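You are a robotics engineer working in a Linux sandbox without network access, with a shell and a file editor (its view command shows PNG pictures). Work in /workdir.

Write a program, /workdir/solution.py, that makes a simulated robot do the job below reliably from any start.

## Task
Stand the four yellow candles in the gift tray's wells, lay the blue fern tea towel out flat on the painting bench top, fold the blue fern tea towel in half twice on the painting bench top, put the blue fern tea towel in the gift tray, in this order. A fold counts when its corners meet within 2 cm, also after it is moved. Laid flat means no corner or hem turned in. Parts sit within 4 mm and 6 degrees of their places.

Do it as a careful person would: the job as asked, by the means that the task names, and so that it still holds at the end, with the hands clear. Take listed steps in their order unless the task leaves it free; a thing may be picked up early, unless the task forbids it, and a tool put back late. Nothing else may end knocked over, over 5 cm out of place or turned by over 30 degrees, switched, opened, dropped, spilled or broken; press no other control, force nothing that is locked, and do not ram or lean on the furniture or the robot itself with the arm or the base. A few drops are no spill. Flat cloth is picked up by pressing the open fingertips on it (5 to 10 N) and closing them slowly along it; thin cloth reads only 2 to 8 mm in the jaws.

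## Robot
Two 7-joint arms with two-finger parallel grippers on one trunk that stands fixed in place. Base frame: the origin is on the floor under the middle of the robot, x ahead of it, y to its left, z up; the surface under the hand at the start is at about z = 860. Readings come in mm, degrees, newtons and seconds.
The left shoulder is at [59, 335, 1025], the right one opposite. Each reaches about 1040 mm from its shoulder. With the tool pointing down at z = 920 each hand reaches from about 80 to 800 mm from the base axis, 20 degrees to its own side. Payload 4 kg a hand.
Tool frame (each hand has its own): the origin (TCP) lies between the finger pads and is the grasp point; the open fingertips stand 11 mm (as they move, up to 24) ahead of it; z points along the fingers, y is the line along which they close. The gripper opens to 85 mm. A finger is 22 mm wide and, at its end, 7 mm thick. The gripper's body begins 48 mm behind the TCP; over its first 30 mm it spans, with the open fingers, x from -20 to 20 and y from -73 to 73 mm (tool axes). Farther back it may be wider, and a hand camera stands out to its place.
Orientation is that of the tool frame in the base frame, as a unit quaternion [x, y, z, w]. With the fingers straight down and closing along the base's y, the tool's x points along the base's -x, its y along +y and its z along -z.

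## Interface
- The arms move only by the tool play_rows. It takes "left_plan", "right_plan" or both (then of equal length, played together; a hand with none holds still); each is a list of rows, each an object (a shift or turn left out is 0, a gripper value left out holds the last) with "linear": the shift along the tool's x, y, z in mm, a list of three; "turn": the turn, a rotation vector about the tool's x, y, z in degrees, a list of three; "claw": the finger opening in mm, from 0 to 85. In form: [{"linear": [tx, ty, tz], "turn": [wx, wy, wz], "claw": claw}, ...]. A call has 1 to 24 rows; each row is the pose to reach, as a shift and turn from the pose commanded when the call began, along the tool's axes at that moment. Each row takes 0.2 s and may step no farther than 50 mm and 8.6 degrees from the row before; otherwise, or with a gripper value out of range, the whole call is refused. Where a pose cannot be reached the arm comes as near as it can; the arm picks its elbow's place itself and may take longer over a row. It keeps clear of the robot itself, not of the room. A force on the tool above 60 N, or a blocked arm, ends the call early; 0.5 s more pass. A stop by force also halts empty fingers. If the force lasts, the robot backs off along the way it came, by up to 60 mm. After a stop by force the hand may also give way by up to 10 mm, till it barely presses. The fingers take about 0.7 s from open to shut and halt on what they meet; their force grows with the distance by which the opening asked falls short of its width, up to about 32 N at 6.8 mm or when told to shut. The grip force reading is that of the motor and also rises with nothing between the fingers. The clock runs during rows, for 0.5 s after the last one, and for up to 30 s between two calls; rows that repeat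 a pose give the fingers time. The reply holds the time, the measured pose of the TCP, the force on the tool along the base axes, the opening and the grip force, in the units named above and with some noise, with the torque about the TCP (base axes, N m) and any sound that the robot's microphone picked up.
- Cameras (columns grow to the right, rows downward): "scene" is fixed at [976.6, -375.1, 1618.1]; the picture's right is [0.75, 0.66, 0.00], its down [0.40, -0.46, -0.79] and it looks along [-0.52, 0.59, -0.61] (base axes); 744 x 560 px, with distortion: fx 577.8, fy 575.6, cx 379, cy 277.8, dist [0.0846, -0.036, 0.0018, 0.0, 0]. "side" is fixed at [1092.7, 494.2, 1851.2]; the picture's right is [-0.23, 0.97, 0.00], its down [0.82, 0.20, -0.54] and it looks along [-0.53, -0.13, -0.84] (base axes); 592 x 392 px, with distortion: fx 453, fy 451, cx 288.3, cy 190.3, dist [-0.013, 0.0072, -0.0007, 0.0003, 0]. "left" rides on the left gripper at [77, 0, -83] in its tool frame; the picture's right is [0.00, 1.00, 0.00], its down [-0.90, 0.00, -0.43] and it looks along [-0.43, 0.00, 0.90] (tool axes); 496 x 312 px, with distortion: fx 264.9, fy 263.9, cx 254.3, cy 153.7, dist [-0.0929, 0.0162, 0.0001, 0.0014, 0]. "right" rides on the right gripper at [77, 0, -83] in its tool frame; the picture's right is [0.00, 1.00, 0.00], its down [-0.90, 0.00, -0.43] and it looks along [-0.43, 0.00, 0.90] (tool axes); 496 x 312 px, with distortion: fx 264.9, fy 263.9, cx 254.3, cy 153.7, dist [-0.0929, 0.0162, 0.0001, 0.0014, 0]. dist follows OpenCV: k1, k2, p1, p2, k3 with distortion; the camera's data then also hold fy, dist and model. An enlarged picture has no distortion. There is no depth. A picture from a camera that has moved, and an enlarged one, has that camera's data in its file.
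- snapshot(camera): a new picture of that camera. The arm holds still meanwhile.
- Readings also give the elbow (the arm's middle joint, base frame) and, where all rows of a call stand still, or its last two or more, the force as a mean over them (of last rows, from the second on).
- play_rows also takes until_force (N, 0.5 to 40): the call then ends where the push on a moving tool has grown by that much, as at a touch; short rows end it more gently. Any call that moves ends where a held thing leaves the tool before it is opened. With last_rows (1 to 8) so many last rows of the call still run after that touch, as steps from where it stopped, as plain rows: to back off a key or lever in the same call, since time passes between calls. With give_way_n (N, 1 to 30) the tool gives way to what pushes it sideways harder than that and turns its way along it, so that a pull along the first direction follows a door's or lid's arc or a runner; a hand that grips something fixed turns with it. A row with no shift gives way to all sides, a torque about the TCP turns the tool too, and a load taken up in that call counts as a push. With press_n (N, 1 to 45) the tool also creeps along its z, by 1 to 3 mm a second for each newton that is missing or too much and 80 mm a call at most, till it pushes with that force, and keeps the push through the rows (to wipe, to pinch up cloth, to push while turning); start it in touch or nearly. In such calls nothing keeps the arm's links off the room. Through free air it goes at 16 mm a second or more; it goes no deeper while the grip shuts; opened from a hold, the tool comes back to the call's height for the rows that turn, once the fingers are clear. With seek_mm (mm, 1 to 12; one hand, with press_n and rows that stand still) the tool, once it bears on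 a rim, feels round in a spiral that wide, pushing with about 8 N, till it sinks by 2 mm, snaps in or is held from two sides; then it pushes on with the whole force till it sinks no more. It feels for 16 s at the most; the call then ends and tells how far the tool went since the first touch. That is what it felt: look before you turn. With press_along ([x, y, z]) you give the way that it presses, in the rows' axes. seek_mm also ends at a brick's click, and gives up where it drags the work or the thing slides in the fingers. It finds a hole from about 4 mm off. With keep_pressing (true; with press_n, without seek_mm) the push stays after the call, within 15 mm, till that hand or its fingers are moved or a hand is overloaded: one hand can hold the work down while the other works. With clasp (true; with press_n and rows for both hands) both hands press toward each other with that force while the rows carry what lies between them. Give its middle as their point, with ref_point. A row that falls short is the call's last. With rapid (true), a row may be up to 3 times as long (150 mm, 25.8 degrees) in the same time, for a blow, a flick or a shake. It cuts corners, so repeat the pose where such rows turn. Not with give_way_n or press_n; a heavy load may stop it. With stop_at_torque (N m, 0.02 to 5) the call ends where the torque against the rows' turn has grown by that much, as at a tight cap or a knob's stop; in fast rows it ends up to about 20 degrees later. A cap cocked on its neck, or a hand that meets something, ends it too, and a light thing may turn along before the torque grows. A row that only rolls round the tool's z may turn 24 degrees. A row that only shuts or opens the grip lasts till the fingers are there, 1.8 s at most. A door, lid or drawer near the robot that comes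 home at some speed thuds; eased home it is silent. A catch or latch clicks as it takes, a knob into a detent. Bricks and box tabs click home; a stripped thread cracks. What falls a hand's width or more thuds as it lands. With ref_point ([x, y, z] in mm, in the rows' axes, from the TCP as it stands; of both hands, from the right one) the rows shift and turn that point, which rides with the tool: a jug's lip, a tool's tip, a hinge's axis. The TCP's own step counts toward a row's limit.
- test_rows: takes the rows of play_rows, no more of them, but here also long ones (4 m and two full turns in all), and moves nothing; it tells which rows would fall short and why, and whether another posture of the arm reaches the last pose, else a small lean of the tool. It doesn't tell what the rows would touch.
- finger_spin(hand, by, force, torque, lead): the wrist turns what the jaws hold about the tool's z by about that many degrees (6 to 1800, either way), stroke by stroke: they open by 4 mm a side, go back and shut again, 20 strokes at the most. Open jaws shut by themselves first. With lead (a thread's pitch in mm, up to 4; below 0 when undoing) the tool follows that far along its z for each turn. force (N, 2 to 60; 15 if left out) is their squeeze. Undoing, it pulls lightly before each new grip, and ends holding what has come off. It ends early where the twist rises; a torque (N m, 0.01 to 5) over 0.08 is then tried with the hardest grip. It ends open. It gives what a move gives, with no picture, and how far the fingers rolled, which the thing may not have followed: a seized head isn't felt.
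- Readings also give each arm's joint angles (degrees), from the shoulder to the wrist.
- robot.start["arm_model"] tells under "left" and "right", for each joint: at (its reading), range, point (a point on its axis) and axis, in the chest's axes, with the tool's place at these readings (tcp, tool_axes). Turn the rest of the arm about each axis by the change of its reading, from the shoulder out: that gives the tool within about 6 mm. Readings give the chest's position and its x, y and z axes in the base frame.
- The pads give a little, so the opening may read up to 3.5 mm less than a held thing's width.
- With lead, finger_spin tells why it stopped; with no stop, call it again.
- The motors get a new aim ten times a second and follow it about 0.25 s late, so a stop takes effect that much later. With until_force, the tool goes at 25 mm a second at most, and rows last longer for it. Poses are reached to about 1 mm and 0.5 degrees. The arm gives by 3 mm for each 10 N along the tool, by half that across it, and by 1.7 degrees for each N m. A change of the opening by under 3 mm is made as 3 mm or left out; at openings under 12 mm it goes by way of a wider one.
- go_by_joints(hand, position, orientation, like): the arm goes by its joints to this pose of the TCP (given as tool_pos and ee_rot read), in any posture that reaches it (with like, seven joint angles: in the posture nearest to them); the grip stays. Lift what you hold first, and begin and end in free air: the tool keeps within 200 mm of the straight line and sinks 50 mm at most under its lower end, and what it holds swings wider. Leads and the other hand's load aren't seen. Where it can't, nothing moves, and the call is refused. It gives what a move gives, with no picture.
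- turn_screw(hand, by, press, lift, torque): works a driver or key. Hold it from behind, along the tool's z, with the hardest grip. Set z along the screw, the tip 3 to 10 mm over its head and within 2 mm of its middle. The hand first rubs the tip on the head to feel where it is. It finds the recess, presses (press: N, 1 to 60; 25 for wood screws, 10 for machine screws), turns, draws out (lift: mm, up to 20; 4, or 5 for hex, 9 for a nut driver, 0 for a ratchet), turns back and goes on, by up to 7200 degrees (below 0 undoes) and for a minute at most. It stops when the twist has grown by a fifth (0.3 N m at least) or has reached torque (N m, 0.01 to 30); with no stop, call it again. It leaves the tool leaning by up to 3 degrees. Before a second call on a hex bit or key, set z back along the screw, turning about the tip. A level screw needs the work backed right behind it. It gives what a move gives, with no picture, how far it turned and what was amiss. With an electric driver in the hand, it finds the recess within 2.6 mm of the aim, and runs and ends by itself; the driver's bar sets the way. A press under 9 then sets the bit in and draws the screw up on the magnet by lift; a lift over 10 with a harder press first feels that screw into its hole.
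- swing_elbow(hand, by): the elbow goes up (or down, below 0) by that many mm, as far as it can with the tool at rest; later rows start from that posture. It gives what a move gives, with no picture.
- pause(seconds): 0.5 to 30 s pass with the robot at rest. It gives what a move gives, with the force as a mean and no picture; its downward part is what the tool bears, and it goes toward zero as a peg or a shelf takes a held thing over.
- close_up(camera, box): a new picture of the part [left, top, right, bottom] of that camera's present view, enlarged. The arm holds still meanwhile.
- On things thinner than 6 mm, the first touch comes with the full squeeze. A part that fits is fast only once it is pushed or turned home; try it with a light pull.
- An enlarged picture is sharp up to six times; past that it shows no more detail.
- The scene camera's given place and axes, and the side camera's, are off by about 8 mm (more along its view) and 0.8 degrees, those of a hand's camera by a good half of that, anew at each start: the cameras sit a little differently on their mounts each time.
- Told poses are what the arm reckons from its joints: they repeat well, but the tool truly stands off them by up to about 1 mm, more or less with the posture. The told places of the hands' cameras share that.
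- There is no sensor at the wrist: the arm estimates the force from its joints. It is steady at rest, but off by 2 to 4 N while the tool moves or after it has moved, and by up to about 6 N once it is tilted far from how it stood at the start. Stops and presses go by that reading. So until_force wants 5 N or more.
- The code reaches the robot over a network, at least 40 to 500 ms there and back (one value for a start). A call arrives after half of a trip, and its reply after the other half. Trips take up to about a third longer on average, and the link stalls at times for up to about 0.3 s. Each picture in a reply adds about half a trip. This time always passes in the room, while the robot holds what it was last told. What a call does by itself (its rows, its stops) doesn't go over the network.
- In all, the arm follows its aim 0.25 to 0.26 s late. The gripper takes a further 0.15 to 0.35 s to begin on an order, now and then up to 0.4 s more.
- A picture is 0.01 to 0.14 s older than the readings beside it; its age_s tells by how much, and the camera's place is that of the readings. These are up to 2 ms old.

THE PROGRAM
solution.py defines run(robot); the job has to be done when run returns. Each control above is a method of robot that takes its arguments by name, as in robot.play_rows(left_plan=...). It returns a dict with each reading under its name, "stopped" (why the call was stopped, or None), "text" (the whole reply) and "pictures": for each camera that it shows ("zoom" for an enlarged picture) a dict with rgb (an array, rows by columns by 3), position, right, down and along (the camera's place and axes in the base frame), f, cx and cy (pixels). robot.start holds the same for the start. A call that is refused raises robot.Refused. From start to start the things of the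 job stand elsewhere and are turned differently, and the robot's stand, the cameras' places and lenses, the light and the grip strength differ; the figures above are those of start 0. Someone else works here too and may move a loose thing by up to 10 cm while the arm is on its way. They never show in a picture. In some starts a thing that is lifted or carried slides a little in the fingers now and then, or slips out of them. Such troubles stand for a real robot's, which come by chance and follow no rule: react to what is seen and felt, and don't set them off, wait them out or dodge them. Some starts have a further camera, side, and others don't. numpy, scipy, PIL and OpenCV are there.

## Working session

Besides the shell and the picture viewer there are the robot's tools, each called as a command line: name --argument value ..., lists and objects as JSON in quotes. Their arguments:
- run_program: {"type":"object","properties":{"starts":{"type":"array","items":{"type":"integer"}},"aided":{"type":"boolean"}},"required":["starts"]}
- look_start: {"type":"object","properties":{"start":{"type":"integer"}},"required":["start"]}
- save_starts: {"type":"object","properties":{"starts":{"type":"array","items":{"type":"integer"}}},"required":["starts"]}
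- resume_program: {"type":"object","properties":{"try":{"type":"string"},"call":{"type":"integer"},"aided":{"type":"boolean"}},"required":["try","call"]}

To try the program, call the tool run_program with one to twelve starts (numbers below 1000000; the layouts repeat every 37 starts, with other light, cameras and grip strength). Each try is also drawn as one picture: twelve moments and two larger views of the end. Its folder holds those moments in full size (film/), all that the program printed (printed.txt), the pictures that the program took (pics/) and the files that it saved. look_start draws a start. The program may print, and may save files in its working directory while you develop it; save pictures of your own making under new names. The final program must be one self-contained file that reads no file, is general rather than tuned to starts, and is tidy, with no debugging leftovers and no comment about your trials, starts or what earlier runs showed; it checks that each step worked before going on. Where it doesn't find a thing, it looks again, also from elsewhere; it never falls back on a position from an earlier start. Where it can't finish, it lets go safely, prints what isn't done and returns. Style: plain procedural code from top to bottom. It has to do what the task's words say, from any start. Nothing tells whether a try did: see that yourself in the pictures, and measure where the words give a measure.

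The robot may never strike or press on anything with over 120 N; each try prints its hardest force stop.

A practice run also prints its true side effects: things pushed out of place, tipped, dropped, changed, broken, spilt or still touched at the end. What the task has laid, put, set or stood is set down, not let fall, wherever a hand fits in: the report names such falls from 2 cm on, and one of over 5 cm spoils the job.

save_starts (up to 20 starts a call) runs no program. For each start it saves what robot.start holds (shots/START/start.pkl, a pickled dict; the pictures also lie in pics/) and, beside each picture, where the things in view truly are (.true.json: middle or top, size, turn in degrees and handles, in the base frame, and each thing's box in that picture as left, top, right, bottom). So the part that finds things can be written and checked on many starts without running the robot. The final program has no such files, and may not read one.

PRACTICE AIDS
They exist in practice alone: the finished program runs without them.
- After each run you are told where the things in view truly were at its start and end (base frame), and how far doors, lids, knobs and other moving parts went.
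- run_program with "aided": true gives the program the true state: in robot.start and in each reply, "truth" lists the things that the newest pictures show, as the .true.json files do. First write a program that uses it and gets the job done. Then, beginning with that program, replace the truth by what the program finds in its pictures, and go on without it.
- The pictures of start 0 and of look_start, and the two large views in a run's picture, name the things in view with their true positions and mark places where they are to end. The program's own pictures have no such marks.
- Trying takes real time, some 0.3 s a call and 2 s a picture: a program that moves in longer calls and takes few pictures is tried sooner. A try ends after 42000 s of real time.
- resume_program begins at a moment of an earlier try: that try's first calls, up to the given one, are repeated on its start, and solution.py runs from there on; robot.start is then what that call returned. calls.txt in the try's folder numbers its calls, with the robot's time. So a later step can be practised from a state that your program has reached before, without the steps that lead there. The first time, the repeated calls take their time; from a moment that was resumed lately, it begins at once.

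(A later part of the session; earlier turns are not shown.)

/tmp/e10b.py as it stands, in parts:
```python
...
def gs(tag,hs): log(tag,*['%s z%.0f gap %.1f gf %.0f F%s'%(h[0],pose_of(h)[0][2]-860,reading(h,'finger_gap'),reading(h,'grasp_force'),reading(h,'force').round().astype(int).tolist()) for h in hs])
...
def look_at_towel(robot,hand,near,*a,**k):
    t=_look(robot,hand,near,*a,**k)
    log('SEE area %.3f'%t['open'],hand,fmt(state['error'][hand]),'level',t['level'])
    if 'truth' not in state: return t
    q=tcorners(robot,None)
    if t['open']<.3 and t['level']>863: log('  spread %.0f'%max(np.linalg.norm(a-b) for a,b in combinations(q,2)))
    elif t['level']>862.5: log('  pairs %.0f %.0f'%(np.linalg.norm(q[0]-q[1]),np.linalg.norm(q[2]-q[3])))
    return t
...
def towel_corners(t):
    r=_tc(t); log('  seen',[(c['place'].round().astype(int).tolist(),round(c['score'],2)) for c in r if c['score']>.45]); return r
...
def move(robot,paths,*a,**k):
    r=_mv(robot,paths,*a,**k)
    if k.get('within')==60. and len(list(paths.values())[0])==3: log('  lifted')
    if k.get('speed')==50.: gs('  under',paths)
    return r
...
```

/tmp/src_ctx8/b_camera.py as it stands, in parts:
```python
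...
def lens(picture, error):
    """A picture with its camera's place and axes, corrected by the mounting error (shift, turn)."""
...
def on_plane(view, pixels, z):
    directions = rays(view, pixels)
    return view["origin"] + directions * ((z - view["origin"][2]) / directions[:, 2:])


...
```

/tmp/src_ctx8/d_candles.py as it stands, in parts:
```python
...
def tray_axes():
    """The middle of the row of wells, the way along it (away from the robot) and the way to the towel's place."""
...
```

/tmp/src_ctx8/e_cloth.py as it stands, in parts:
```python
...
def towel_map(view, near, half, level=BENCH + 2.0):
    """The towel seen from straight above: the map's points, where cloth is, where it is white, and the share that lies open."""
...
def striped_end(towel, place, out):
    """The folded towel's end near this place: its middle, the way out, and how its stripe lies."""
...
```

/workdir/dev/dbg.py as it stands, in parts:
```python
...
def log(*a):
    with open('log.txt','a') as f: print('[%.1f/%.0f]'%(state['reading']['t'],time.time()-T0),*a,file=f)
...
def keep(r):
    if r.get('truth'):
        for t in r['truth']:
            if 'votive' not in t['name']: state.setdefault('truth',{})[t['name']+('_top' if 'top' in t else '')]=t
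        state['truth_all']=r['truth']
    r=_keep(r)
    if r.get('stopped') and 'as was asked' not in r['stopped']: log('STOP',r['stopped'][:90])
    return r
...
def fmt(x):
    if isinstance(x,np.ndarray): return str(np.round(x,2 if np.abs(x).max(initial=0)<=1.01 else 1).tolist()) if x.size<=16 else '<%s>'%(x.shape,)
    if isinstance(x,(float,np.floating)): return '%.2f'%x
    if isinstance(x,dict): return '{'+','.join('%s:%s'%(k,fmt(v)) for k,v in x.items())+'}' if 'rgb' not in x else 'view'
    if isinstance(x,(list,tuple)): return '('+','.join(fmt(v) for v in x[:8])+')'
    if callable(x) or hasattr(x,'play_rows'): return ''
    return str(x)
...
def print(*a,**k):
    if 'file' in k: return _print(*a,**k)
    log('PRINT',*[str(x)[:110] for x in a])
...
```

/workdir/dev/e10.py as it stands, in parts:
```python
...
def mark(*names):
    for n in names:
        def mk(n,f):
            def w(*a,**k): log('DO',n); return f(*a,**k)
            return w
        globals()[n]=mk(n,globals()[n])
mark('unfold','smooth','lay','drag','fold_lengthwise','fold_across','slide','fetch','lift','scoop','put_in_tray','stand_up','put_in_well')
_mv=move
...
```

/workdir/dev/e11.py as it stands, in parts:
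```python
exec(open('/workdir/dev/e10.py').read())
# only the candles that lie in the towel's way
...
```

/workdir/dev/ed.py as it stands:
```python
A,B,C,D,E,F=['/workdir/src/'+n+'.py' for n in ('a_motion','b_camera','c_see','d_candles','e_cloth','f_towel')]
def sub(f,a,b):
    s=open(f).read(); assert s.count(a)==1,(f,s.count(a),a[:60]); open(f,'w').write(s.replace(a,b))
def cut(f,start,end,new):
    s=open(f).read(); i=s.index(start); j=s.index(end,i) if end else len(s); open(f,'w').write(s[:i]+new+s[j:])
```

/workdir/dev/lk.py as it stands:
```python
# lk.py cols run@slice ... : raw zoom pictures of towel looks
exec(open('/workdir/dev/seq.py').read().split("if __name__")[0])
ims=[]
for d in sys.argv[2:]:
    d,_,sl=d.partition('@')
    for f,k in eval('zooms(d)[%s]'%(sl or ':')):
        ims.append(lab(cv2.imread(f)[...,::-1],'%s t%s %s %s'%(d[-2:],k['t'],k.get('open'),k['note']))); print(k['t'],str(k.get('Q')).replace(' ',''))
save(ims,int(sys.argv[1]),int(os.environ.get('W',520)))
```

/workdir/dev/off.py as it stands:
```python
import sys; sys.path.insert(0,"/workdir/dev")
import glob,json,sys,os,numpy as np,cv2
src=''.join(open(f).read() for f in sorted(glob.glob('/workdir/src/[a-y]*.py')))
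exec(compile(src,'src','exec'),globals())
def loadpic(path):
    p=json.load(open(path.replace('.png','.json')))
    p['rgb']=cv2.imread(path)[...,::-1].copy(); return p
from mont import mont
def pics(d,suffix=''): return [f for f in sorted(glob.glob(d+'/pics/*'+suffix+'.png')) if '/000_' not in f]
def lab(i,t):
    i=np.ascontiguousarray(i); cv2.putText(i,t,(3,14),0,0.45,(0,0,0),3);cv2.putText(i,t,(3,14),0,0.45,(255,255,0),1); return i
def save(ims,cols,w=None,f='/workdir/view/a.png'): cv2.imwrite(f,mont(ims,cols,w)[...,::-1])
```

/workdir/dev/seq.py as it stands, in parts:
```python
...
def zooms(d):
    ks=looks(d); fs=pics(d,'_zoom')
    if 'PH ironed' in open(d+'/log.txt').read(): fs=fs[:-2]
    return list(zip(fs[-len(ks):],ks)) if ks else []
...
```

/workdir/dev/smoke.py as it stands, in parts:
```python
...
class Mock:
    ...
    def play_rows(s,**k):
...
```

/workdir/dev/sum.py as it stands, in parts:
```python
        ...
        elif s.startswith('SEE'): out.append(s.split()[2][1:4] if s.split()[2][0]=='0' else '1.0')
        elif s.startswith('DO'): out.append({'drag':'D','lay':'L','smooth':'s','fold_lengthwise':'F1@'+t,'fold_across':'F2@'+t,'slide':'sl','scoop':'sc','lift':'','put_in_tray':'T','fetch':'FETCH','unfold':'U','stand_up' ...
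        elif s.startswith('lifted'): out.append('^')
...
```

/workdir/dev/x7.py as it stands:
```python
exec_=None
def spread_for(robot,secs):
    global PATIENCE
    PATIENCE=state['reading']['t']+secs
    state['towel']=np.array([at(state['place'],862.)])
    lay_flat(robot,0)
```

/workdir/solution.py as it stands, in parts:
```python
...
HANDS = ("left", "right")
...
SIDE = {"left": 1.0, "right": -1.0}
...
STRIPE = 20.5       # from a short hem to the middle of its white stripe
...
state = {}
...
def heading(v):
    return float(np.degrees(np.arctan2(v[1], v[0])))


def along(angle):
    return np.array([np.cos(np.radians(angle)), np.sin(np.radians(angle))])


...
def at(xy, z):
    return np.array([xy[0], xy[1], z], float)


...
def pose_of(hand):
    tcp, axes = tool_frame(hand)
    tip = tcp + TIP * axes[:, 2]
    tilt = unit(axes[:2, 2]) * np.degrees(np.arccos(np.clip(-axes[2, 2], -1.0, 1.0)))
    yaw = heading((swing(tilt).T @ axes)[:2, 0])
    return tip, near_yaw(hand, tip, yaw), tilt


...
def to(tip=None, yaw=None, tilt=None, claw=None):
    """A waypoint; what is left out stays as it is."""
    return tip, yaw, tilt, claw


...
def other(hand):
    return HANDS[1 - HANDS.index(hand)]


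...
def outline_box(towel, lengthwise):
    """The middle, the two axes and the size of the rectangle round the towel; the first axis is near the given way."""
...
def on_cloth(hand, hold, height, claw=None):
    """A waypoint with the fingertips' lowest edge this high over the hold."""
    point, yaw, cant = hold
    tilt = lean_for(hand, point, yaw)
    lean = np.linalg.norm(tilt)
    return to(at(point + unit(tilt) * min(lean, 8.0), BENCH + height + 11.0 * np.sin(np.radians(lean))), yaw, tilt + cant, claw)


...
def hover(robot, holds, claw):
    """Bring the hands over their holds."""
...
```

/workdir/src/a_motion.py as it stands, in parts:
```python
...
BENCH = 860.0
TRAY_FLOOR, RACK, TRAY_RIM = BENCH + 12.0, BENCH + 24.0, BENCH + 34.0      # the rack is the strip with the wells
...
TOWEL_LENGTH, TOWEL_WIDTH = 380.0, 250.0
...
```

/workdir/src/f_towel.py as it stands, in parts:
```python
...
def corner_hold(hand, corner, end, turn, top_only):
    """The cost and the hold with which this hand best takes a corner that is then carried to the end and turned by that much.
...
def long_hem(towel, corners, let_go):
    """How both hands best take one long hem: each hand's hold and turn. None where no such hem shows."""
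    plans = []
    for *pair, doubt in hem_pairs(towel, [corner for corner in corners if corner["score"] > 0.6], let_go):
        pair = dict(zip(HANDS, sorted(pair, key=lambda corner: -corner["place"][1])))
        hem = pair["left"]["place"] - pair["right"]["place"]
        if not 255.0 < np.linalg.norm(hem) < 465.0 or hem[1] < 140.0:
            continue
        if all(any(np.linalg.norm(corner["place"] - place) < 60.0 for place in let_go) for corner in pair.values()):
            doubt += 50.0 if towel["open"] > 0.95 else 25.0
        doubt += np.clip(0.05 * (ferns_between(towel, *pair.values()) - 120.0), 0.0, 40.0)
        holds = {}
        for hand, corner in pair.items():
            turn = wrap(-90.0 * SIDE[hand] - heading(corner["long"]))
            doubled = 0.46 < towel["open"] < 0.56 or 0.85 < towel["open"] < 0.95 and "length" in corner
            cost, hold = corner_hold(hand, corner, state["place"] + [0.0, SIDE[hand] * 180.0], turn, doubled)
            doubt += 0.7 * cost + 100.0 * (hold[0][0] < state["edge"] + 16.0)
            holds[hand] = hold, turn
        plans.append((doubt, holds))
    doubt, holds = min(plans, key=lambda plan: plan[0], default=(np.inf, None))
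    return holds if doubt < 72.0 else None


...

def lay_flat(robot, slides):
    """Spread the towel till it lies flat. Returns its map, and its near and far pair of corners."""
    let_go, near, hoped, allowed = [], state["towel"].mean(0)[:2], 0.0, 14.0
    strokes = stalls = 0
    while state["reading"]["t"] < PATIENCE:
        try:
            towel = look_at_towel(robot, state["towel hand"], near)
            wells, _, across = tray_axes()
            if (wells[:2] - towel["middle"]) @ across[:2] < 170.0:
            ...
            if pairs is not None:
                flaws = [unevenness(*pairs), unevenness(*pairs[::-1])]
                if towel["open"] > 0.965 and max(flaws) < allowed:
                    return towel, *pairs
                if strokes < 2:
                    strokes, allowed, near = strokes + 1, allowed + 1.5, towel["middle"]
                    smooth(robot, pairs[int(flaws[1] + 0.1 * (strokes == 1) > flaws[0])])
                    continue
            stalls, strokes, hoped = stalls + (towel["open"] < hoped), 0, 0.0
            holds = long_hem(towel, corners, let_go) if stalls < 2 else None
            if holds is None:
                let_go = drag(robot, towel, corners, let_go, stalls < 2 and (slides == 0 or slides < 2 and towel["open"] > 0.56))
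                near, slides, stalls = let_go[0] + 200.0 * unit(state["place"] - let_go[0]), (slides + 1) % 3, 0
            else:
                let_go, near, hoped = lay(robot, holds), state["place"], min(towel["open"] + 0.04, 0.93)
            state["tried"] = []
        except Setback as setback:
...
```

resume_program --try "043_start61" --call 138 --aided true

```text
start 61: the program ran to its end; ended at 357 s after 31 calls; force stops 0; side effects: fern towel is still touched; picture: runs/044_start61/film.png
truly, at the start (base frame, mm): beeswax votive middle [448.0, 195.0, 898.0], turned -90.0 degrees; beeswax votive middle [513.0, 195.0, 898.0], turned -90.0 degrees; beeswax votive middle [573.0, 186.0, 898.0], turned 26.0 degrees; beeswax votive middle [642.0, 195.0, 898.0], turned -90.0 degrees; blue fern tea towel middle [544.0, -331.0, 876.0], its own corners [[481.0, -452.0, 866.0], [566.0, -389.0, 861.0], [671.0, -320.0, 867.0], [471.0, -259.0, 867.0]], 31% lying open; painting bench top top [840.0, 250.0, 860.0], turned -90.0 degrees; gift tray top [545.0, 397.0, 872.0], turned -90.0 degrees; gift parts board middle [545.0, 330.0, 864.0], turned -90.0 degrees; gift tray middle [545.0, 370.0, 881.0], turned -90.0 degrees
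truly, at the end (base frame, mm): beeswax votive middle [458.0, 277.0, 902.0], turned -91.0 degrees; beeswax votive middle [516.0, 277.0, 902.0], turned -90.0 degrees; beeswax votive middle [575.0, 276.0, 902.0], turned 26.0 degrees; beeswax votive middle [632.0, 276.0, 902.0], turned -90.0 degrees; blue fern tea towel middle [589.0, -50.0, 861.0], its own corners [[438.0, -217.0, 861.0], [694.0, -245.0, 861.0], [734.0, 64.0, 861.0], [482.0, 96.0, 863.0]], 91% lying open; painting bench top top [840.0, 250.0, 860.0], turned -90.0 degrees; gift tray top [545.0, 397.0, 872.0], turned -90.0 degrees; glass muller middle [830.0, -250.0, 910.0], turned 90.0 degrees; wooden palette middle [780.0, -430.0, 862.0], turned -86.0 degrees; gift parts board middle [545.0, 330.0, 864.0], turned -90.0 degrees; gift tray middle [545.0, 370.0, 881.0], turned -90.0 degrees; rinsing jar middle [990.0, 30.0, 910.0], turned 90.0 degrees; glass mulling slab middle [1020.0, -250.0, 865.0], turned -90.0 degrees; open wax polish tin middle [1040.0, 160.0, 871.0], turned 90.0 degrees; wide priming brush middle [811.0, 450.0, 866.0], turned -92.0 degrees; open blue paint tin middle [1040.0, 270.0, 871.0], turned 90.0 degrees
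truly, parts that move: painting bench top right drawer slides from 0 (shut) to 601 (open) mm: 0 at the start, 0 to 0 on the way, 0 at the end; painting bench top left drawer slides from 0 (shut) to 601 (open) mm: 0 at the start, 0 to 0 on the way, 0 at the end; painting bench bottom right drawer slides from 0 (shut) to 601 (open) mm: 0 at the start, 0 to 0 on the way, 0 at the end; painting bench bottom left drawer slides from 0 (shut) to 601 (open) mm: 0 at the start, 0 to 0 on the way, 0 at the end; painting bench top far right drawer slides from 0 (shut) to 601 (open) mm: 0 at the start, 0 to 0 on the way, 0 at the end; painting bench bottom far right drawer slides from 0 (shut) to 601 (open) mm: 0 at the start, 0 to 0 on the way, 0 at the end
```

```bash
cd /workdir; cut -c1-200 runs/044_start61/log.txt; W=420 python3 dev/lk.py 3 runs/044_start61; ls runs/044_start61/film
```

```text
[289.6/1054] EXP spread_for(robot,60)
[292.8/1062] SEE area 0.915 right [0.0, 0.0, 0.0, 0.0, 0.0, 0.0] level 862.0
[292.8/1062] corners [[442, -263, 861], [696, -247, 869], [677, 67, 865], [427, 51, 865]] open 0.92 top 873.0
[292.8/1063]   seen [([442, -261], 1.0), ([697, -248], 1.0)]
[292.8/1063] DO lay
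[292.8/1063] pinch {left:([459.5, 59.9],96.41),right:([455.5, -238.8],-88.08)}
[302.2/1107]   shut l z2.6 F10 gap 4.3 gf 26 r z1.4 F9 gap 2.4 gf 27
[306.4/1147] draw_taut -> 298.33
[329.3/1270] SEE area 0.916 right [0.0, 0.0, 0.0, 0.0, 0.0, 0.0] level 862.0
[329.3/1270] corners [[692, -245, 870], [438, -233, 865], [463, 75, 861], [718, 62, 865]] open 0.91 top 873.0
[329.3/1271]   seen [([437, -235], 1.0), ([693, -245], 1.0)]
[329.3/1271] DO lay
[329.3/1271] pinch {left:([490.2, 79.8],88.77),right:([452.4, -213.2],-92.49)}
[339.5/1320]   shut l z2.6 F10 gap 3.2 gf 26 r z1.4 F10 gap 2.4 gf 26
[343.7/1366] draw_taut -> 290.81
[356.7/1461] PRINT the towel would not lie flat
292 [[442,-263,861],[696,-247,869],[677,67,865],[427,51,865]]
329 [[692,-245,870],[438,-233,865],[463,75,861],[718,62,865]]
00_0s.png
01_21s.png
02_47s.png
03_66s.png
04_88s.png
05_105s.png
06_134s.png
07_160s.png
08_205s.png
09_249s.png
10_306s.png
11_357s.png
```

```bash
cd /workdir; cat >> dev/x7.py <<'EOF'
def unflap(robot,inset=24.,claw=85.,press=5.,pull=66.,side=0.):
    towel=look_at_towel(robot,'right',state['place'])
    middle,axes,size=outline_box(towel,along(90.))
    log(fmt(middle),fmt(axes),fmt(size))
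    pts={'left':middle+(size[0]/2-inset)*axes[0]+side*axes[1],'right':middle-(size[0]/2-30.)*axes[0]+side*axes[1]}
    holds={h:(pts[h],heading(SIDE[h]*axes[0]),0.) for h in HANDS}
    hover(robot,holds,claw)
    move(robot,{h:[on_cloth(h,holds[h],z-11.*(claw/85.)**3) for z in (25.,5.)] for h in HANDS})
    keep(robot.play_rows(left_plan=[{}]*4,right_plan=[{}]*4,press_n=press)); gs('pressed',HANDS)
    move(robot,{'left':to(pose_of('left')[0]+at(pull*axes[0],0.)),'right':to()},speed=40.,within=30.,press_n=press); gs('pulled',HANDS)
    towel=look_at_towel(robot,'right',state['place']); towel_corners(towel)
EOF
cat src/[a-y]*.py dev/dbg.py /tmp/e10b.py dev/xlib.py dev/x7.py > solution.py; python3 -c "import solution"; printf 'unflap(robot)\n' > dev/queue.txt
```

```text
(no output)
```

resume_program --try "043_start61" --call 138 --aided true

```text
start 61: the program ran to its end; ended at 314 s after 19 calls; force stops 0; side effects: none; picture: runs/045_start61/film.png
truly, at the start (base frame, mm): beeswax votive middle [448.0, 195.0, 898.0], turned -90.0 degrees; beeswax votive middle [513.0, 195.0, 898.0], turned -90.0 degrees; beeswax votive middle [573.0, 186.0, 898.0], turned 26.0 degrees; beeswax votive middle [642.0, 195.0, 898.0], turned -90.0 degrees; blue fern tea towel middle [544.0, -331.0, 876.0], its own corners [[481.0, -452.0, 866.0], [566.0, -389.0, 861.0], [671.0, -320.0, 867.0], [471.0, -259.0, 867.0]], 31% lying open; painting bench top top [840.0, 250.0, 860.0], turned -90.0 degrees; gift tray top [545.0, 397.0, 872.0], turned -90.0 degrees; gift parts board middle [545.0, 330.0, 864.0], turned -90.0 degrees; gift tray middle [545.0, 370.0, 881.0], turned -90.0 degrees
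truly, at the end (base frame, mm): beeswax votive middle [458.0, 277.0, 902.0], turned -91.0 degrees; beeswax votive middle [516.0, 277.0, 902.0], turned -90.0 degrees; beeswax votive middle [575.0, 276.0, 902.0], turned 26.0 degrees; beeswax votive middle [632.0, 276.0, 902.0], turned -90.0 degrees; blue fern tea towel middle [559.0, -70.0, 862.0], its own corners [[443.0, -259.0, 861.0], [695.0, -245.0, 869.0], [676.0, 71.0, 865.0], [424.0, 52.0, 864.0]], 91% lying open; painting bench top top [840.0, 250.0, 860.0], turned -90.0 degrees; gift tray top [545.0, 397.0, 872.0], turned -90.0 degrees; gift tray middle [545.0, 370.0, 881.0], turned -90.0 degrees; gift parts board middle [545.0, 330.0, 864.0], turned -90.0 degrees; wide priming brush middle [811.0, 450.0, 866.0], turned -92.0 degrees; blue handled flat brush middle [811.0, 521.0, 866.0], turned -87.0 degrees
```

```bash
cd /workdir; cut -c1-200 runs/045_start61/log.txt; W=420 python3 dev/lk.py 3 runs/045_start61
```

```text
[289.6/4] EXP unflap(robot)
[292.8/11] SEE area 0.916 right [0.0, 0.0, 0.0, 0.0, 0.0, 0.0] level 862.0
[292.8/11] corners [[442, -263, 861], [696, -247, 869], [677, 67, 865], [427, 51, 865]] open 0.92 top 873.0
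[292.8/11] outline_box -> ([560.1, -83.5],[[-0.06, 1.0], [1.0, 0.06]],[344.7, 256.7])
[292.8/11] [560.1, -83.5] [[-0.06, 1.0], [1.0, 0.06]] [344.7, 256.7]
[299.6/22] pressed l z-9.8 F1 gap 85.3 gf 0 r z-11.4 F3 gap 85.3 gf 1
[302.1/33] pulled l z-13.2 F5 gap 85.3 gf 0 r z-11.6 F4 gap 85.6 gf 1
[313.2/52] SEE area 0.913 right [0.0, 0.0, 0.0, 0.0, 0.0, 0.0] level 862.0
[313.2/52] corners [[443, -259, 861], [695, -245, 869], [676, 71, 865], [424, 52, 864]] open 0.91 top 873.0
[313.2/53]   seen [([444, -259], 1.0), ([696, -247], 1.0)]
292 [[442,-263,861],[696,-247,869],[677,67,865],[427,51,865]]
313 [[443,-259,861],[695,-245,869],[676,71,865],[424,52,864]]
```

```bash
cd /workdir; sed -i "s/left_plan=\[{}\]\*4,right_plan=\[{}\]\*4/left_plan=[{}]*7,right_plan=[{}]*7/; s/for z in (25.,5.)/for z in (25.,1.)/" dev/x7.py; cat src/[a-y]*.py dev/dbg.py /tmp/e10b.py dev/xlib.py dev/x7.py > solution.py; python3 -c "import solution"; printf 'unflap(robot,inset=55.,pull=90.,press=5.)\nunflap(robot,inset=24.,pull=66.,press=12.)\n' > dev/queue.txt
```

```text
(no output)
```

resume_program --try "043_start61" --call 138 --aided true

```text
start 61: the program ran to its end; ended at 315 s after 17 calls; force stops 0; side effects: none; picture: runs/046_start61/film.png
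truly, at the start (base frame, mm): beeswax votive middle [448.0, 195.0, 898.0], turned -90.0 degrees; beeswax votive middle [513.0, 195.0, 898.0], turned -90.0 degrees; beeswax votive middle [573.0, 186.0, 898.0], turned 26.0 degrees; beeswax votive middle [642.0, 195.0, 898.0], turned -90.0 degrees; blue fern tea towel middle [544.0, -331.0, 876.0], its own corners [[481.0, -452.0, 866.0], [566.0, -389.0, 861.0], [671.0, -320.0, 867.0], [471.0, -259.0, 867.0]], 31% lying open; painting bench top top [840.0, 250.0, 860.0], turned -90.0 degrees; gift tray top [545.0, 397.0, 872.0], turned -90.0 degrees; gift parts board middle [545.0, 330.0, 864.0], turned -90.0 degrees; gift tray middle [545.0, 370.0, 881.0], turned -90.0 degrees
truly, at the end (base frame, mm): beeswax votive middle [458.0, 277.0, 902.0], turned -91.0 degrees; beeswax votive middle [516.0, 277.0, 902.0], turned -90.0 degrees; beeswax votive middle [575.0, 276.0, 902.0], turned 26.0 degrees; beeswax votive middle [632.0, 276.0, 902.0], turned -90.0 degrees; blue fern tea towel middle [561.0, -44.0, 862.0], its own corners [[444.0, -230.0, 861.0], [692.0, -227.0, 869.0], [673.0, 140.0, 861.0], [430.0, 141.0, 867.0]], 96% lying open; painting bench top top [840.0, 250.0, 860.0], turned -90.0 degrees; gift tray top [545.0, 397.0, 872.0], turned -90.0 degrees; gift tray middle [545.0, 370.0, 881.0], turned -90.0 degrees; gift parts board middle [545.0, 330.0, 864.0], turned -90.0 degrees; wide priming brush middle [811.0, 450.0, 866.0], turned -92.0 degrees; blue handled flat brush middle [811.0, 521.0, 866.0], turned -87.0 degrees
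```

resume_program --try "043_start61" --call 138 --aided true

```text
start 61: the program ran to its end; ended at 304 s after 13 calls; force stops 0; side effects: none; picture: runs/047_start61/film.png
truly, at the start (base frame, mm): beeswax votive middle [448.0, 195.0, 898.0], turned -90.0 degrees; beeswax votive middle [513.0, 195.0, 898.0], turned -90.0 degrees; beeswax votive middle [573.0, 186.0, 898.0], turned 26.0 degrees; beeswax votive middle [642.0, 195.0, 898.0], turned -90.0 degrees; blue fern tea towel middle [544.0, -331.0, 876.0], its own corners [[481.0, -452.0, 866.0], [566.0, -389.0, 861.0], [671.0, -320.0, 867.0], [471.0, -259.0, 867.0]], 31% lying open; painting bench top top [840.0, 250.0, 860.0], turned -90.0 degrees; gift tray top [545.0, 397.0, 872.0], turned -90.0 degrees; gift parts board middle [545.0, 330.0, 864.0], turned -90.0 degrees; gift tray middle [545.0, 370.0, 881.0], turned -90.0 degrees
truly, at the end (base frame, mm): beeswax votive middle [458.0, 277.0, 902.0], turned -91.0 degrees; beeswax votive middle [516.0, 277.0, 902.0], turned -90.0 degrees; beeswax votive middle [575.0, 276.0, 902.0], turned 26.0 degrees; beeswax votive middle [632.0, 276.0, 902.0], turned -90.0 degrees; blue fern tea towel middle [562.0, -72.0, 862.0], its own corners [[445.0, -259.0, 861.0], [695.0, -243.0, 870.0], [680.0, 66.0, 866.0], [429.0, 54.0, 865.0]], 89% lying open; painting bench top top [840.0, 250.0, 860.0], turned -90.0 degrees; gift tray top [545.0, 397.0, 872.0], turned -90.0 degrees; gift parts board middle [545.0, 330.0, 864.0], turned -90.0 degrees; gift tray middle [545.0, 370.0, 881.0], turned -90.0 degrees; glass muller middle [830.0, -250.0, 910.0], turned 90.0 degrees; wooden palette middle [780.0, -430.0, 862.0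], turned -86.0 degrees; wide priming brush middle [811.0, 450.0, 866.0], turned -92.0 degrees
```

```bash
cd /workdir; for r in 046 047; do tail -n +6 runs/${r}_start61/log.txt | cut -c1-200; done; W=420 python3 dev/lk.py 3 runs/046_start61@-1: runs/047_start61@-1:
```

```text
[301.7/29] pressed l z-12.0 F5 gap 85.3 gf 0 r z-11.5 F5 gap 85.3 gf 1
[304.8/44] pulled l z-11.7 F5 gap 85.3 gf 0 r z-11.6 F4 gap 85.3 gf 1
[314.0/63] SEE area 0.967 right [0.0, 0.0, 0.0, 0.0, 0.0, 0.0] level 862.0
[314.0/63] corners [[444, -230, 861], [692, -227, 869], [673, 140, 861], [430, 141, 867]] open 0.96 top 874.0
[314.0/64]   seen [([428, 142], 1.0), ([444, -228], 1.0), ([672, 140], 1.0), ([693, -228], 1.0)]
[300.3/33] pressed l z-11.3 F12 gap 85.6 gf 0 r z-11.7 F11 gap 85.6 gf 1
[302.8/43] pulled l z-14.9 F10 gap 87.5 gf 3 r z-12.4 F12 gap 86.1 gf 1
[303.8/47] STOP stopped in row 2 (left hand): the held thing left the tool; the commanded pose is now the 
[303.8/47] PRINT stopped in row 2 (left hand): the held thing left the tool; the commanded pose is now the measured one
314 [[444,-230,861],[692,-227,869],[673,140,861],[430,141,867]]
292 [[442,-263,861],[696,-247,869],[677,67,865],[427,51,865]]
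```

```bash
cd /workdir; cat > /tmp/e.py <<'EOF'
exec(open('/workdir/dev/ed.py').read())
sub(F,'''            doubled = 0.46 < towel["open"] < 0.56 or 0.85 < towel["open"] < 0.95 and "length" in corner
            cost, hold = corner_hold(hand, corner, state["place"] + [0.0, SIDE[hand] * 180.0], turn, doubled)
''','''            cost, hold = corner_hold(hand, corner, state["place"] + [0.0, SIDE[hand] * 180.0], turn, 0.46 < towel["open"] < 0.56)
''')
sub(F,'''def lay_flat(robot, slides):''','''def end_turned_over(towel):
    """Whether the towel lies spread, clear of the tray, but for a short hem that is turned over on top."""
    middle, axes, size = outline_box(towel, along(90.0))
    wells, _, across = tray_axes()
    return (towel["open"] > 0.82 and 20.0 < TOWEL_LENGTH - size[0] < 56.0 and abs(axes[0][0]) < 0.25
            and (wells[:2] - middle) @ across[:2] > 345.0
            and all(striped_end(towel, middle + side * size[0] / 2 * axes[0], side * axes[0])["span"] > 150.0 for side in (1.0, -1.0)))


def stroke_out(robot, towel):
    """Stroke the towel from within out over both its ends, which turns such a hem back."""
    middle, axes, size = outline_box(towel, along(90.0))
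    inset = TOWEL_LENGTH - size[0] + 22.0
    holds = {hand: (middle + SIDE[hand] * (size[0] / 2 - inset) * axes[0], heading(SIDE[hand] * axes[0]), 0.0) for hand in HANDS}
    hover(robot, holds, 85.0)
    move(robot, {hand: [on_cloth(hand, hold, height) for height in (15.0, -10.0)] for hand, hold in holds.items()})
    keep(robot.play_rows(**{hand + "_plan": [{}] * 6 for hand in HANDS}, press_n=5.0))
    move(robot, {hand: to(pose_of(hand)[0] + at(SIDE[hand] * (inset + 22.0) * axes[0], 0.0)) for hand in HANDS},
         speed=40.0, within=30.0, press_n=5.0)


def lay_flat(robot, slides):''')
sub(F,'''            stalls, strokes, hoped =''','''            elif strokes == 0 and end_turned_over(towel):
                strokes, near, hoped = 1, towel["middle"], 0.0
                stroke_out(robot, towel)
                continue
            stalls, strokes, hoped =''')
sub('/workdir/dev/e10.py',"mark('unfold',","mark('stroke_out','unfold',")
sub('/workdir/dev/sum.py',"'unfold':'U',","'unfold':'U','stroke_out':'OUT',")
EOF
python3 /tmp/e.py; cat > dev/k15.py <<'EOF'
# which logged looks would trigger stroke_out
exec(open('/workdir/dev/seq.py').read().split("if __name__")[0])
for d in sys.argv[1:]:
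    txt=open(d+'/log.txt').read()
    import re
    pl=np.array(ast.literal_eval(re.search(r'room (\[.*\])',txt).group(1)))
    state['wells']=np.array([[pl[0]-15+k*58.5,pl[1]+355,RACK] for k in (-1.5,-.5,.5,1.5)]); state['tray side']=np.array([0,1.,0])
    for f,k in zooms(d):
        if k.get('level')!=862 or not .8<float(k.get('open',0))<.97: continue
        v=lens(loadpic(f),k['err']); H,W=v['rgb'].shape[:2]; c=on_plane(v,[[W/2,H/2]],BENCH)[0][:2]
        t=towel_map(v,c,np.array([190,250.])); m,ax,sz=outline_box(t,along(90.))
        print(d[-2:],k['t'],'%.2f'%t['open'],sz.round(),'off %.0f'%(m[1]-pl[1]),[round(striped_end(t,m+s*sz[0]/2*ax[0],s*ax[0])['span']) for s in (1,-1)],end_turned_over(t),k['note'])
EOF
python3 dev/k15.py runs/042_start{45,46,55,39,47,49} runs/043_start{58,60,61,63,67,74}
```

```text
45 206 0.89 [375. 254.] off -34 [156, 253] False  drag
45 230 0.94 [375. 253.] off -90 [252, 196] False  lay ! cloth is not in
45 255 0.94 [376. 256.] off -91 [255, 211] False  lay
45 378 0.95 [378. 257.] off -22 [256, 224] False  lay
46 386 0.87 [331. 257.] off 11 [225, 256] False  lay
46 423 0.92 [345. 260.] off -8 [192, 255] True  lay
46 456 0.91 [343. 258.] off 2 [258, 255] True  lay
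46 494 0.92 [345. 259.] off 0 [194, 255] True  drag^
46 737 0.94 [378. 255.] off -13 [247, 212] False  lay
46 774 0.92 [379. 253.] off -16 [247, 214] False  lay !.2/3742] PRINT N
55 334 0.91 [367. 259.] off 13 [197, 255] False  lay
55 373 0.91 [368. 257.] off 8 [181, 253] False  drag^
55 442 0.88 [379. 229.] off 3 [225, 225] False  lay
39 488 0.93 [378. 251.] off -7 [244, 232] False  lay
47 389 0.89 [377. 256.] off 13 [209, 255] False  lay
47 656 0.85 [371. 254.] off 14 [207, 252] False  lay
49 374 0.84 [383. 230.] off -5 [218, 225] False  lay
58 225 0.82 [333. 256.] off 25 [162, 254] False  lay
58 264 0.87 [330. 260.] off -2 [133, 256] False  lay
60 302 0.89 [378. 245.] off 12 [239, 239] False  lay
60 374 0.89 [378. 245.] off 12 [243, 236] False  lay
61 171 0.80 [346. 248.] off 1 [247, 202] False  lay
61 214 0.86 [344. 257.] off -11 [245, 251] True  lay
61 253 0.92 [345. 261.] off -3 [196, 250] True  lay
61 289 0.92 [345. 258.] off -1 [257, 255] True  lay
61 329 0.93 [365. 259.] off 3 [184, 255] False  lay
61 364 0.92 [348. 260.] off 0 [259, 253] True  drag^
63 465 0.97 [374. 260.] off -7 [256, 251] False  lay
67 214 0.89 [368. 260.] off -2 [255, 194] False  lay
74 348 0.86 [377. 257.] off -17 [254, 193] False  lay
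74 502 0.85 [382. 243.] off -3 [241, 206] False  lay
```

```bash
cd /workdir; sed -i 's/\["span"\] > 150.0 for side/["span"] > 235.0 for side/; s/@ across\[:2\] > 345.0/@ across[:2] > 332.0/' src/f_towel.py; W=315 python3 dev/lk.py 4 runs/042_start45@1:7 runs/042_start46@-2: runs/042_start55@5:7 runs/042_start47@6:7 runs/043_start67@2:3 >/dev/null
```

```text
(no output)
```

View /workdir/view/a.png

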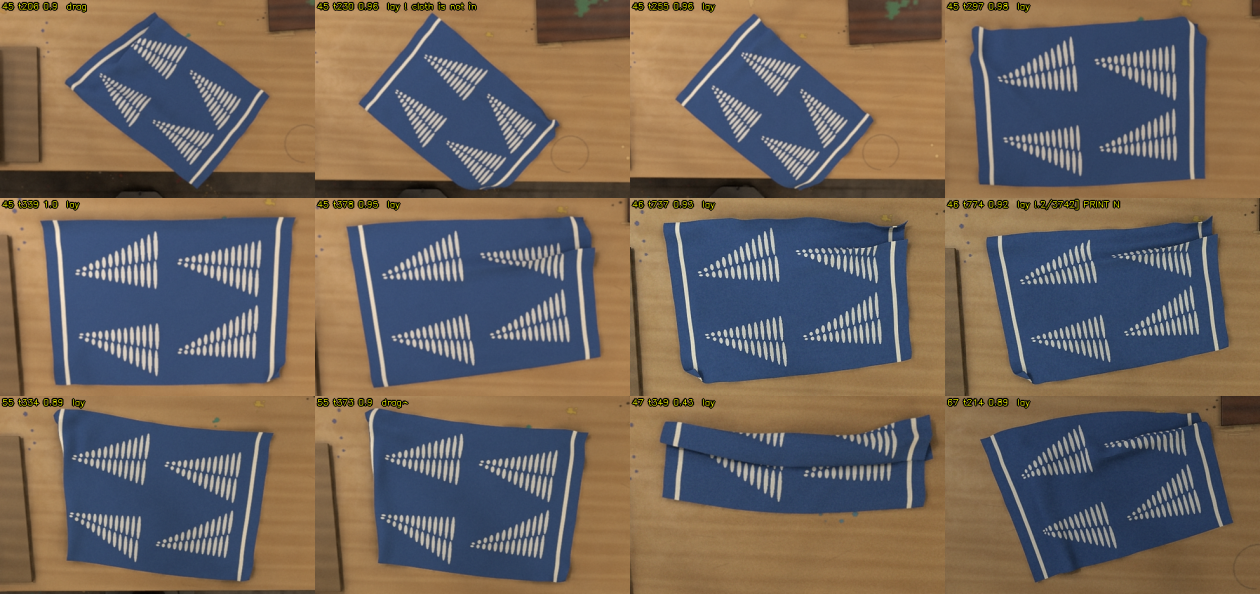

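```bash
cd /workdir; sed -i 's/50.0 if towel\["open"\] > 0.95 else 25.0/50.0 if towel["open"] > 0.85 else 25.0/' src/f_towel.py; sed -e '/^PATIENCE=800/,$d' dev/e10.py > /tmp/e10b.py; cat src/[a-y]*.py dev/dbg.py /tmp/e10b.py dev/xlib.py dev/x7.py > solution.py; python3 -c "import solution"; printf 'spread_for(robot,75)\n' > dev/queue.txt
```

```text
(no output)
```

resume_program --try "043_start61" --call 138 --aided true

```text
start 61: the program ran to its end; ended at 401 s after 47 calls; force stops 0; side effects: fern towel is still touched; picture: runs/048_start61/film.png
truly, at the start (base frame, mm): beeswax votive middle [448.0, 195.0, 898.0], turned -90.0 degrees; beeswax votive middle [513.0, 195.0, 898.0], turned -90.0 degrees; beeswax votive middle [573.0, 186.0, 898.0], turned 26.0 degrees; beeswax votive middle [642.0, 195.0, 898.0], turned -90.0 degrees; blue fern tea towel middle [544.0, -331.0, 876.0], its own corners [[481.0, -452.0, 866.0], [566.0, -389.0, 861.0], [671.0, -320.0, 867.0], [471.0, -259.0, 867.0]], 31% lying open; painting bench top top [840.0, 250.0, 860.0], turned -90.0 degrees; gift tray top [545.0, 397.0, 872.0], turned -90.0 degrees; gift parts board middle [545.0, 330.0, 864.0], turned -90.0 degrees; gift tray middle [545.0, 370.0, 881.0], turned -90.0 degrees
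truly, at the end (base frame, mm): beeswax votive middle [458.0, 277.0, 902.0], turned -91.0 degrees; beeswax votive middle [516.0, 277.0, 902.0], turned -90.0 degrees; beeswax votive middle [575.0, 276.0, 902.0], turned 26.0 degrees; beeswax votive middle [632.0, 276.0, 902.0], turned -90.0 degrees; blue fern tea towel middle [644.0, -61.0, 866.0], its own corners [[733.0, 135.0, 867.0], [515.0, 40.0, 873.0], [676.0, -277.0, 861.0], [572.0, -178.0, 861.0]], 47% lying open; painting bench top top [840.0, 250.0, 860.0], turned -90.0 degrees; gift tray top [545.0, 397.0, 872.0], turned -90.0 degrees; glass muller middle [830.0, -250.0, 910.0], turned 90.0 degrees; wooden palette middle [780.0, -430.0, 862.0], turned -86.0 degrees; gift parts board middle [545.0, 330.0, 864.0], turned -90.0 degrees; gift tray middle [545.0, 370.0, 881.0], turned -90.0 degrees; rinsing jar middle [990.0, 30.0, 910.0], turned 90.0 degrees; glass mulling slab middle [1020.0, -250.0, 865.0], turned -90.0 degrees; wide priming brush middle [811.0, 450.0, 866.0], turned -92.0 degrees; open wax polish tin middle [1040.0, 160.0, 871.0], turned 90.0 degrees; wet green brush middle [830.0, -621.0, 865.0], turned -89.0 degrees
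```

```bash
cd /workdir; cut -c1-200 runs/048_start61/log.txt | grep -v "striped_end\|outline_box"; W=420 python3 dev/lk.py 3 runs/048_start61 > /dev/null
```

```text
[289.6/5] EXP spread_for(robot,75)
[292.8/11] SEE area 0.916 right [0.0, 0.0, 0.0, 0.0, 0.0, 0.0] level 862.0
[292.8/11] corners [[442, -263, 861], [696, -247, 869], [677, 67, 865], [427, 51, 865]] open 0.92 top 873.0
[292.8/12]   seen [([442, -261], 1.0), ([697, -248], 1.0)]
[292.8/12] DO stroke_out
[312.8/68] SEE area 0.555 right [0.0, 0.0, 0.0, 0.0, 0.0, 0.0] level 862.0
[312.8/68] corners [[561, -337, 869], [675, -294, 869], [586, 64, 871], [552, -7, 876]] open 0.55 top 887.0
[312.8/69]   seen [([518, -345], 1.0), ([676, -296], 1.0)]
[312.8/69] DO lay
[312.8/69] pinch {left:([565.8, 26.4],114.95),right:([644.8, -274.1],-89.38)}
[326.7/149]   shut l z2.2 F9 gap 0.8 gf 1 r z1.7 F9 gap 2.7 gf 9
[328.1/159] STOP stopped in row 3 (left hand): the held thing left the tool; the commanded pose is now the 
[328.1/159] PRINT Spreading the towel again: stopped in row 3 (left hand): the held thing left the tool; the commanded pose is now the measured one
[340.0/193] SEE area 0.325 right [0.0, 0.0, 0.0, 0.0, 0.0, 0.0] level 862.0
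[340.0/193] corners [[652, -155, 861], [691, -80, 861], [626, 34, 872], [570, -16, 873]] open 0.33 top 907.0
[340.0/194]   seen [([650, -153], 0.98), ([688, -79], 0.66), ([521, -20], 0.56)]
[340.0/194] DO drag
[340.0/194] pinch {right:([611.8, -156.9],59.75)}
[351.9/236]   shut r z3.1 F9 gap 3.2 gf 8
[357.9/272]   lifted
[370.7/318] SEE area 0.345 right [0.0, 0.0, 0.0, 0.0, 0.0, 0.0] level 862.0
[370.7/318] corners [[524, 84, 867], [549, -44, 861], [550, -303, 861], [547, -174, 861]] open 0.35 top 891.0
[370.7/319]   seen [([550, -301], 1.0), ([483, 59], 0.69), ([511, -284], 0.5), ([592, -235], 0.47)]
[370.7/319] DO lay
[370.7/319] pinch {left:([519.6, 47.2],91.50),right:([542.5, -276.1],-106.44)}
[382.2/360]   shut l z1.9 F9 gap 3.2 gf 26 r z2.0 F9 gap 2.7 gf 25
[387.9/405] draw_taut -> 348.22
[401.2/482] PRINT the towel would not lie flat
```

```bash
cd /workdir; W=500 python3 dev/lk.py 2 runs/048_start61@:2 runs/046_start61@-1: > /dev/null; sed -n 138,160p runs/048_start61/calls.txt | cut -c1-150
```

```text
138 289.6 s close_up
139 289.9 s snapshot
140 290.2 s snapshot
141 290.5 s snapshot
142 291.5 s play_rows
143 291.8 s snapshot
144 292.8 s play_rows
145 293.0 s snapshot
146 293.3 s close_up
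147 298.2 s play_rows
148 300.5 s play_rows
149 302.4 s play_rows
150 305.2 s play_rows
151 306.7 s play_rows
152 309.6 s play_rows
153 312.8 s play_rows
154 313.0 s snapshot
155 313.3 s close_up
156 318.0 s play_rows
157 320.2 s play_rows
158 326.7 s play_rows
159 328.1 s play_rows
160 331.1 s play_rows
```

View /workdir/view/a.png

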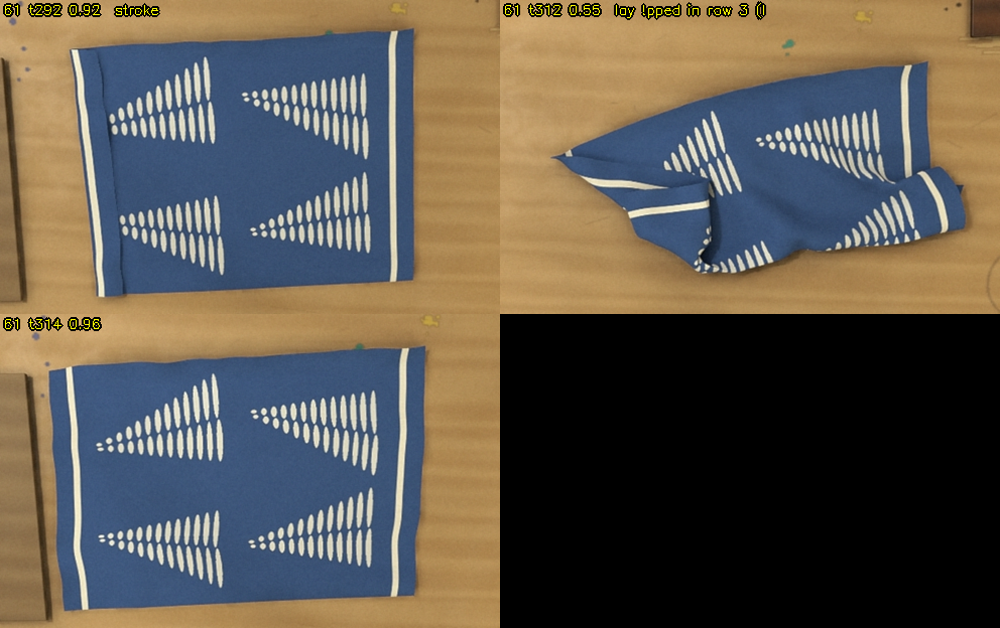

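```bash
cd /workdir; cat > /tmp/e.py <<'EOF'
exec(open('/workdir/dev/ed.py').read())
cut(F,'def end_turned_over','def lay_flat','''def turned_end(towel):
    """Where the towel lies spread but for a short hem that is turned over on top: the hand on that side. Otherwise None."""
    middle, axes, size = outline_box(towel, along(90.0))
    ends = {hand: striped_end(towel, middle + SIDE[hand] * size[0] / 2 * axes[0], SIDE[hand] * axes[0]) for hand in HANDS}
    if towel["open"] < 0.82 or not 20.0 < TOWEL_LENGTH - size[0] < 56.0 or abs(axes[0][0]) > 0.25 or min(end["span"] for end in ends.values()) < 235.0:
        return None
    hand = max(HANDS, key=lambda hand: abs(ends[hand]["hem"] - STRIPE))
    wells, _, across = tray_axes()
    return hand if (wells[:2] - ends[hand]["place"]) @ across[:2] > 132.0 + TOWEL_LENGTH - size[0] else None


def turn_back(robot, towel, turned):
    """Hold the towel down with one hand, and stroke the turned hem outward with the other."""
    middle, axes, size = outline_box(towel, along(90.0))
    insets = {turned: TOWEL_LENGTH - size[0] + 20.0, other(turned): 30.0}
    holds = {hand: (middle + SIDE[hand] * (size[0] / 2 - insets[hand]) * axes[0], heading(SIDE[hand] * axes[0]), 0.0) for hand in HANDS}
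    hover(robot, holds, 85.0)
    move(robot, {hand: [on_cloth(hand, hold, height) for height in (15.0, -10.0)] for hand, hold in holds.items()})
    keep(robot.play_rows(**{hand + "_plan": [{}] * 7 for hand in HANDS}, press_n=5.0))
    end = pose_of(turned)[0] + at(SIDE[turned] * (2.0 * insets[turned] - 24.0) * axes[0], 0.0)
    move(robot, {turned: to(end), other(turned): to()}, speed=40.0, within=30.0, press_n=5.0)


''')
sub(F,'''            elif strokes == 0 and end_turned_over(towel):
                strokes, near, hoped = 1, towel["middle"], 0.0
                stroke_out(robot, towel)
''','''            elif strokes == 0 and turned_end(towel):
                strokes, near, hoped = 1, towel["middle"], 0.0
                turn_back(robot, towel, turned_end(towel))
''')
sub('/workdir/dev/e10.py',"'stroke_out'","'turn_back'")
sub('/workdir/dev/sum.py',"'stroke_out'","'turn_back'")
sub('/workdir/dev/k15.py',"end_turned_over(t)","turned_end(t),[round(striped_end(t,m+s*sz[0]/2*ax[0],s*ax[0])['hem']) for s in (1,-1)]")
EOF
python3 /tmp/e.py; python3 dev/k15.py runs/042_start46 runs/043_start61;  sed -e '/^PATIENCE=800/,$d' dev/e10.py > /tmp/e10b.py; cat src/[a-y]*.py dev/dbg.py /tmp/e10b.py dev/xlib.py dev/x7.py > solution.py; python3 -c "import solution"; printf 'spread_for(robot,35)\nspread_for(robot,35)\n' > dev/queue.txt
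```

```text
46 386 0.87 [331. 257.] off 11 [225, 256] None [25, 20]  lay
46 423 0.92 [345. 260.] off -8 [192, 255] None [25, 22]  lay
46 456 0.91 [343. 258.] off 2 [258, 255] left [6, 21]  lay
46 494 0.92 [345. 259.] off 0 [194, 255] None [25, 21]  drag^
46 737 0.94 [378. 255.] off -13 [247, 212] None [20, 20]  lay
46 774 0.92 [379. 253.] off -16 [247, 214] None [21, 20]  lay !.2/3742] PRINT N
61 171 0.80 [346. 248.] off 1 [247, 202] None [9, 21]  lay
61 214 0.86 [344. 257.] off -11 [245, 251] left [6, 21]  lay
61 253 0.92 [345. 261.] off -3 [196, 250] None [24, 21]  lay
61 289 0.92 [345. 258.] off -1 [257, 255] left [6, 20]  lay
61 329 0.93 [365. 259.] off 3 [184, 255] None [11, 21]  lay
61 364 0.92 [348. 260.] off 0 [259, 253] left [5, 21]  drag^
```

resume_program --try "043_start61" --call 138 --aided true

```text
start 61: the program ran to its end; ended at 326 s after 21 calls; force stops 0; side effects: fern towel is still touched; picture: runs/049_start61/film.png
truly, at the start (base frame, mm): beeswax votive middle [448.0, 195.0, 898.0], turned -90.0 degrees; beeswax votive middle [513.0, 195.0, 898.0], turned -90.0 degrees; beeswax votive middle [573.0, 186.0, 898.0], turned 26.0 degrees; beeswax votive middle [642.0, 195.0, 898.0], turned -90.0 degrees; blue fern tea towel middle [544.0, -331.0, 876.0], its own corners [[481.0, -452.0, 866.0], [566.0, -389.0, 861.0], [671.0, -320.0, 867.0], [471.0, -259.0, 867.0]], 31% lying open; painting bench top top [840.0, 250.0, 860.0], turned -90.0 degrees; gift tray top [545.0, 397.0, 872.0], turned -90.0 degrees; gift parts board middle [545.0, 330.0, 864.0], turned -90.0 degrees; gift tray middle [545.0, 370.0, 881.0], turned -90.0 degrees
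truly, at the end (base frame, mm): beeswax votive middle [458.0, 277.0, 902.0], turned -91.0 degrees; beeswax votive middle [516.0, 277.0, 902.0], turned -90.0 degrees; beeswax votive middle [575.0, 276.0, 902.0], turned 26.0 degrees; beeswax votive middle [632.0, 276.0, 902.0], turned -90.0 degrees; blue fern tea towel middle [561.0, -59.0, 861.0], its own corners [[443.0, -251.0, 861.0], [694.0, -240.0, 869.0], [673.0, 130.0, 861.0], [430.0, 128.0, 862.0]], 98% lying open; painting bench top top [840.0, 250.0, 860.0], turned -90.0 degrees; gift tray top [545.0, 397.0, 872.0], turned -90.0 degrees; gift parts board middle [545.0, 330.0, 864.0], turned -90.0 degrees; gift tray middle [545.0, 370.0, 881.0], turned -90.0 degrees; glass muller middle [830.0, -250.0, 910.0], turned 90.0 degrees; wooden palette middle [780.0, -430.0, 862.0], turned -86.0 degrees
```

```bash
cd /workdir; cut -c1-200 runs/049_start61/log.txt | grep -v "striped_end\|outline_box"
```

```text
[289.6/6] EXP spread_for(robot,35)
[292.8/14] SEE area 0.916 right [0.0, 0.0, 0.0, 0.0, 0.0, 0.0] level 862.0
[292.8/14] corners [[442, -263, 861], [696, -247, 869], [677, 67, 865], [427, 51, 865]] open 0.92 top 873.0
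[292.8/15]   seen [([442, -261], 1.0), ([697, -248], 1.0)]
[292.8/15] DO turn_back
[313.9/92] SEE area 0.981 right [0.0, 0.0, 0.0, 0.0, 0.0, 0.0] level 862.0
[313.9/92] corners [[444, -248, 861], [694, -240, 869], [673, 130, 861], [430, 124, 866]] open 0.97 top 873.0
[313.9/92]   seen [([429, 125], 1.0), ([445, -247], 1.0), ([695, -241], 1.0), ([671, 131], 0.96)]
[313.9/92] unevenness -> 15.35
[313.9/92] unevenness -> 15.35
[313.9/92] DO smooth
[325.5/131] PRINT the towel would not lie flat
```

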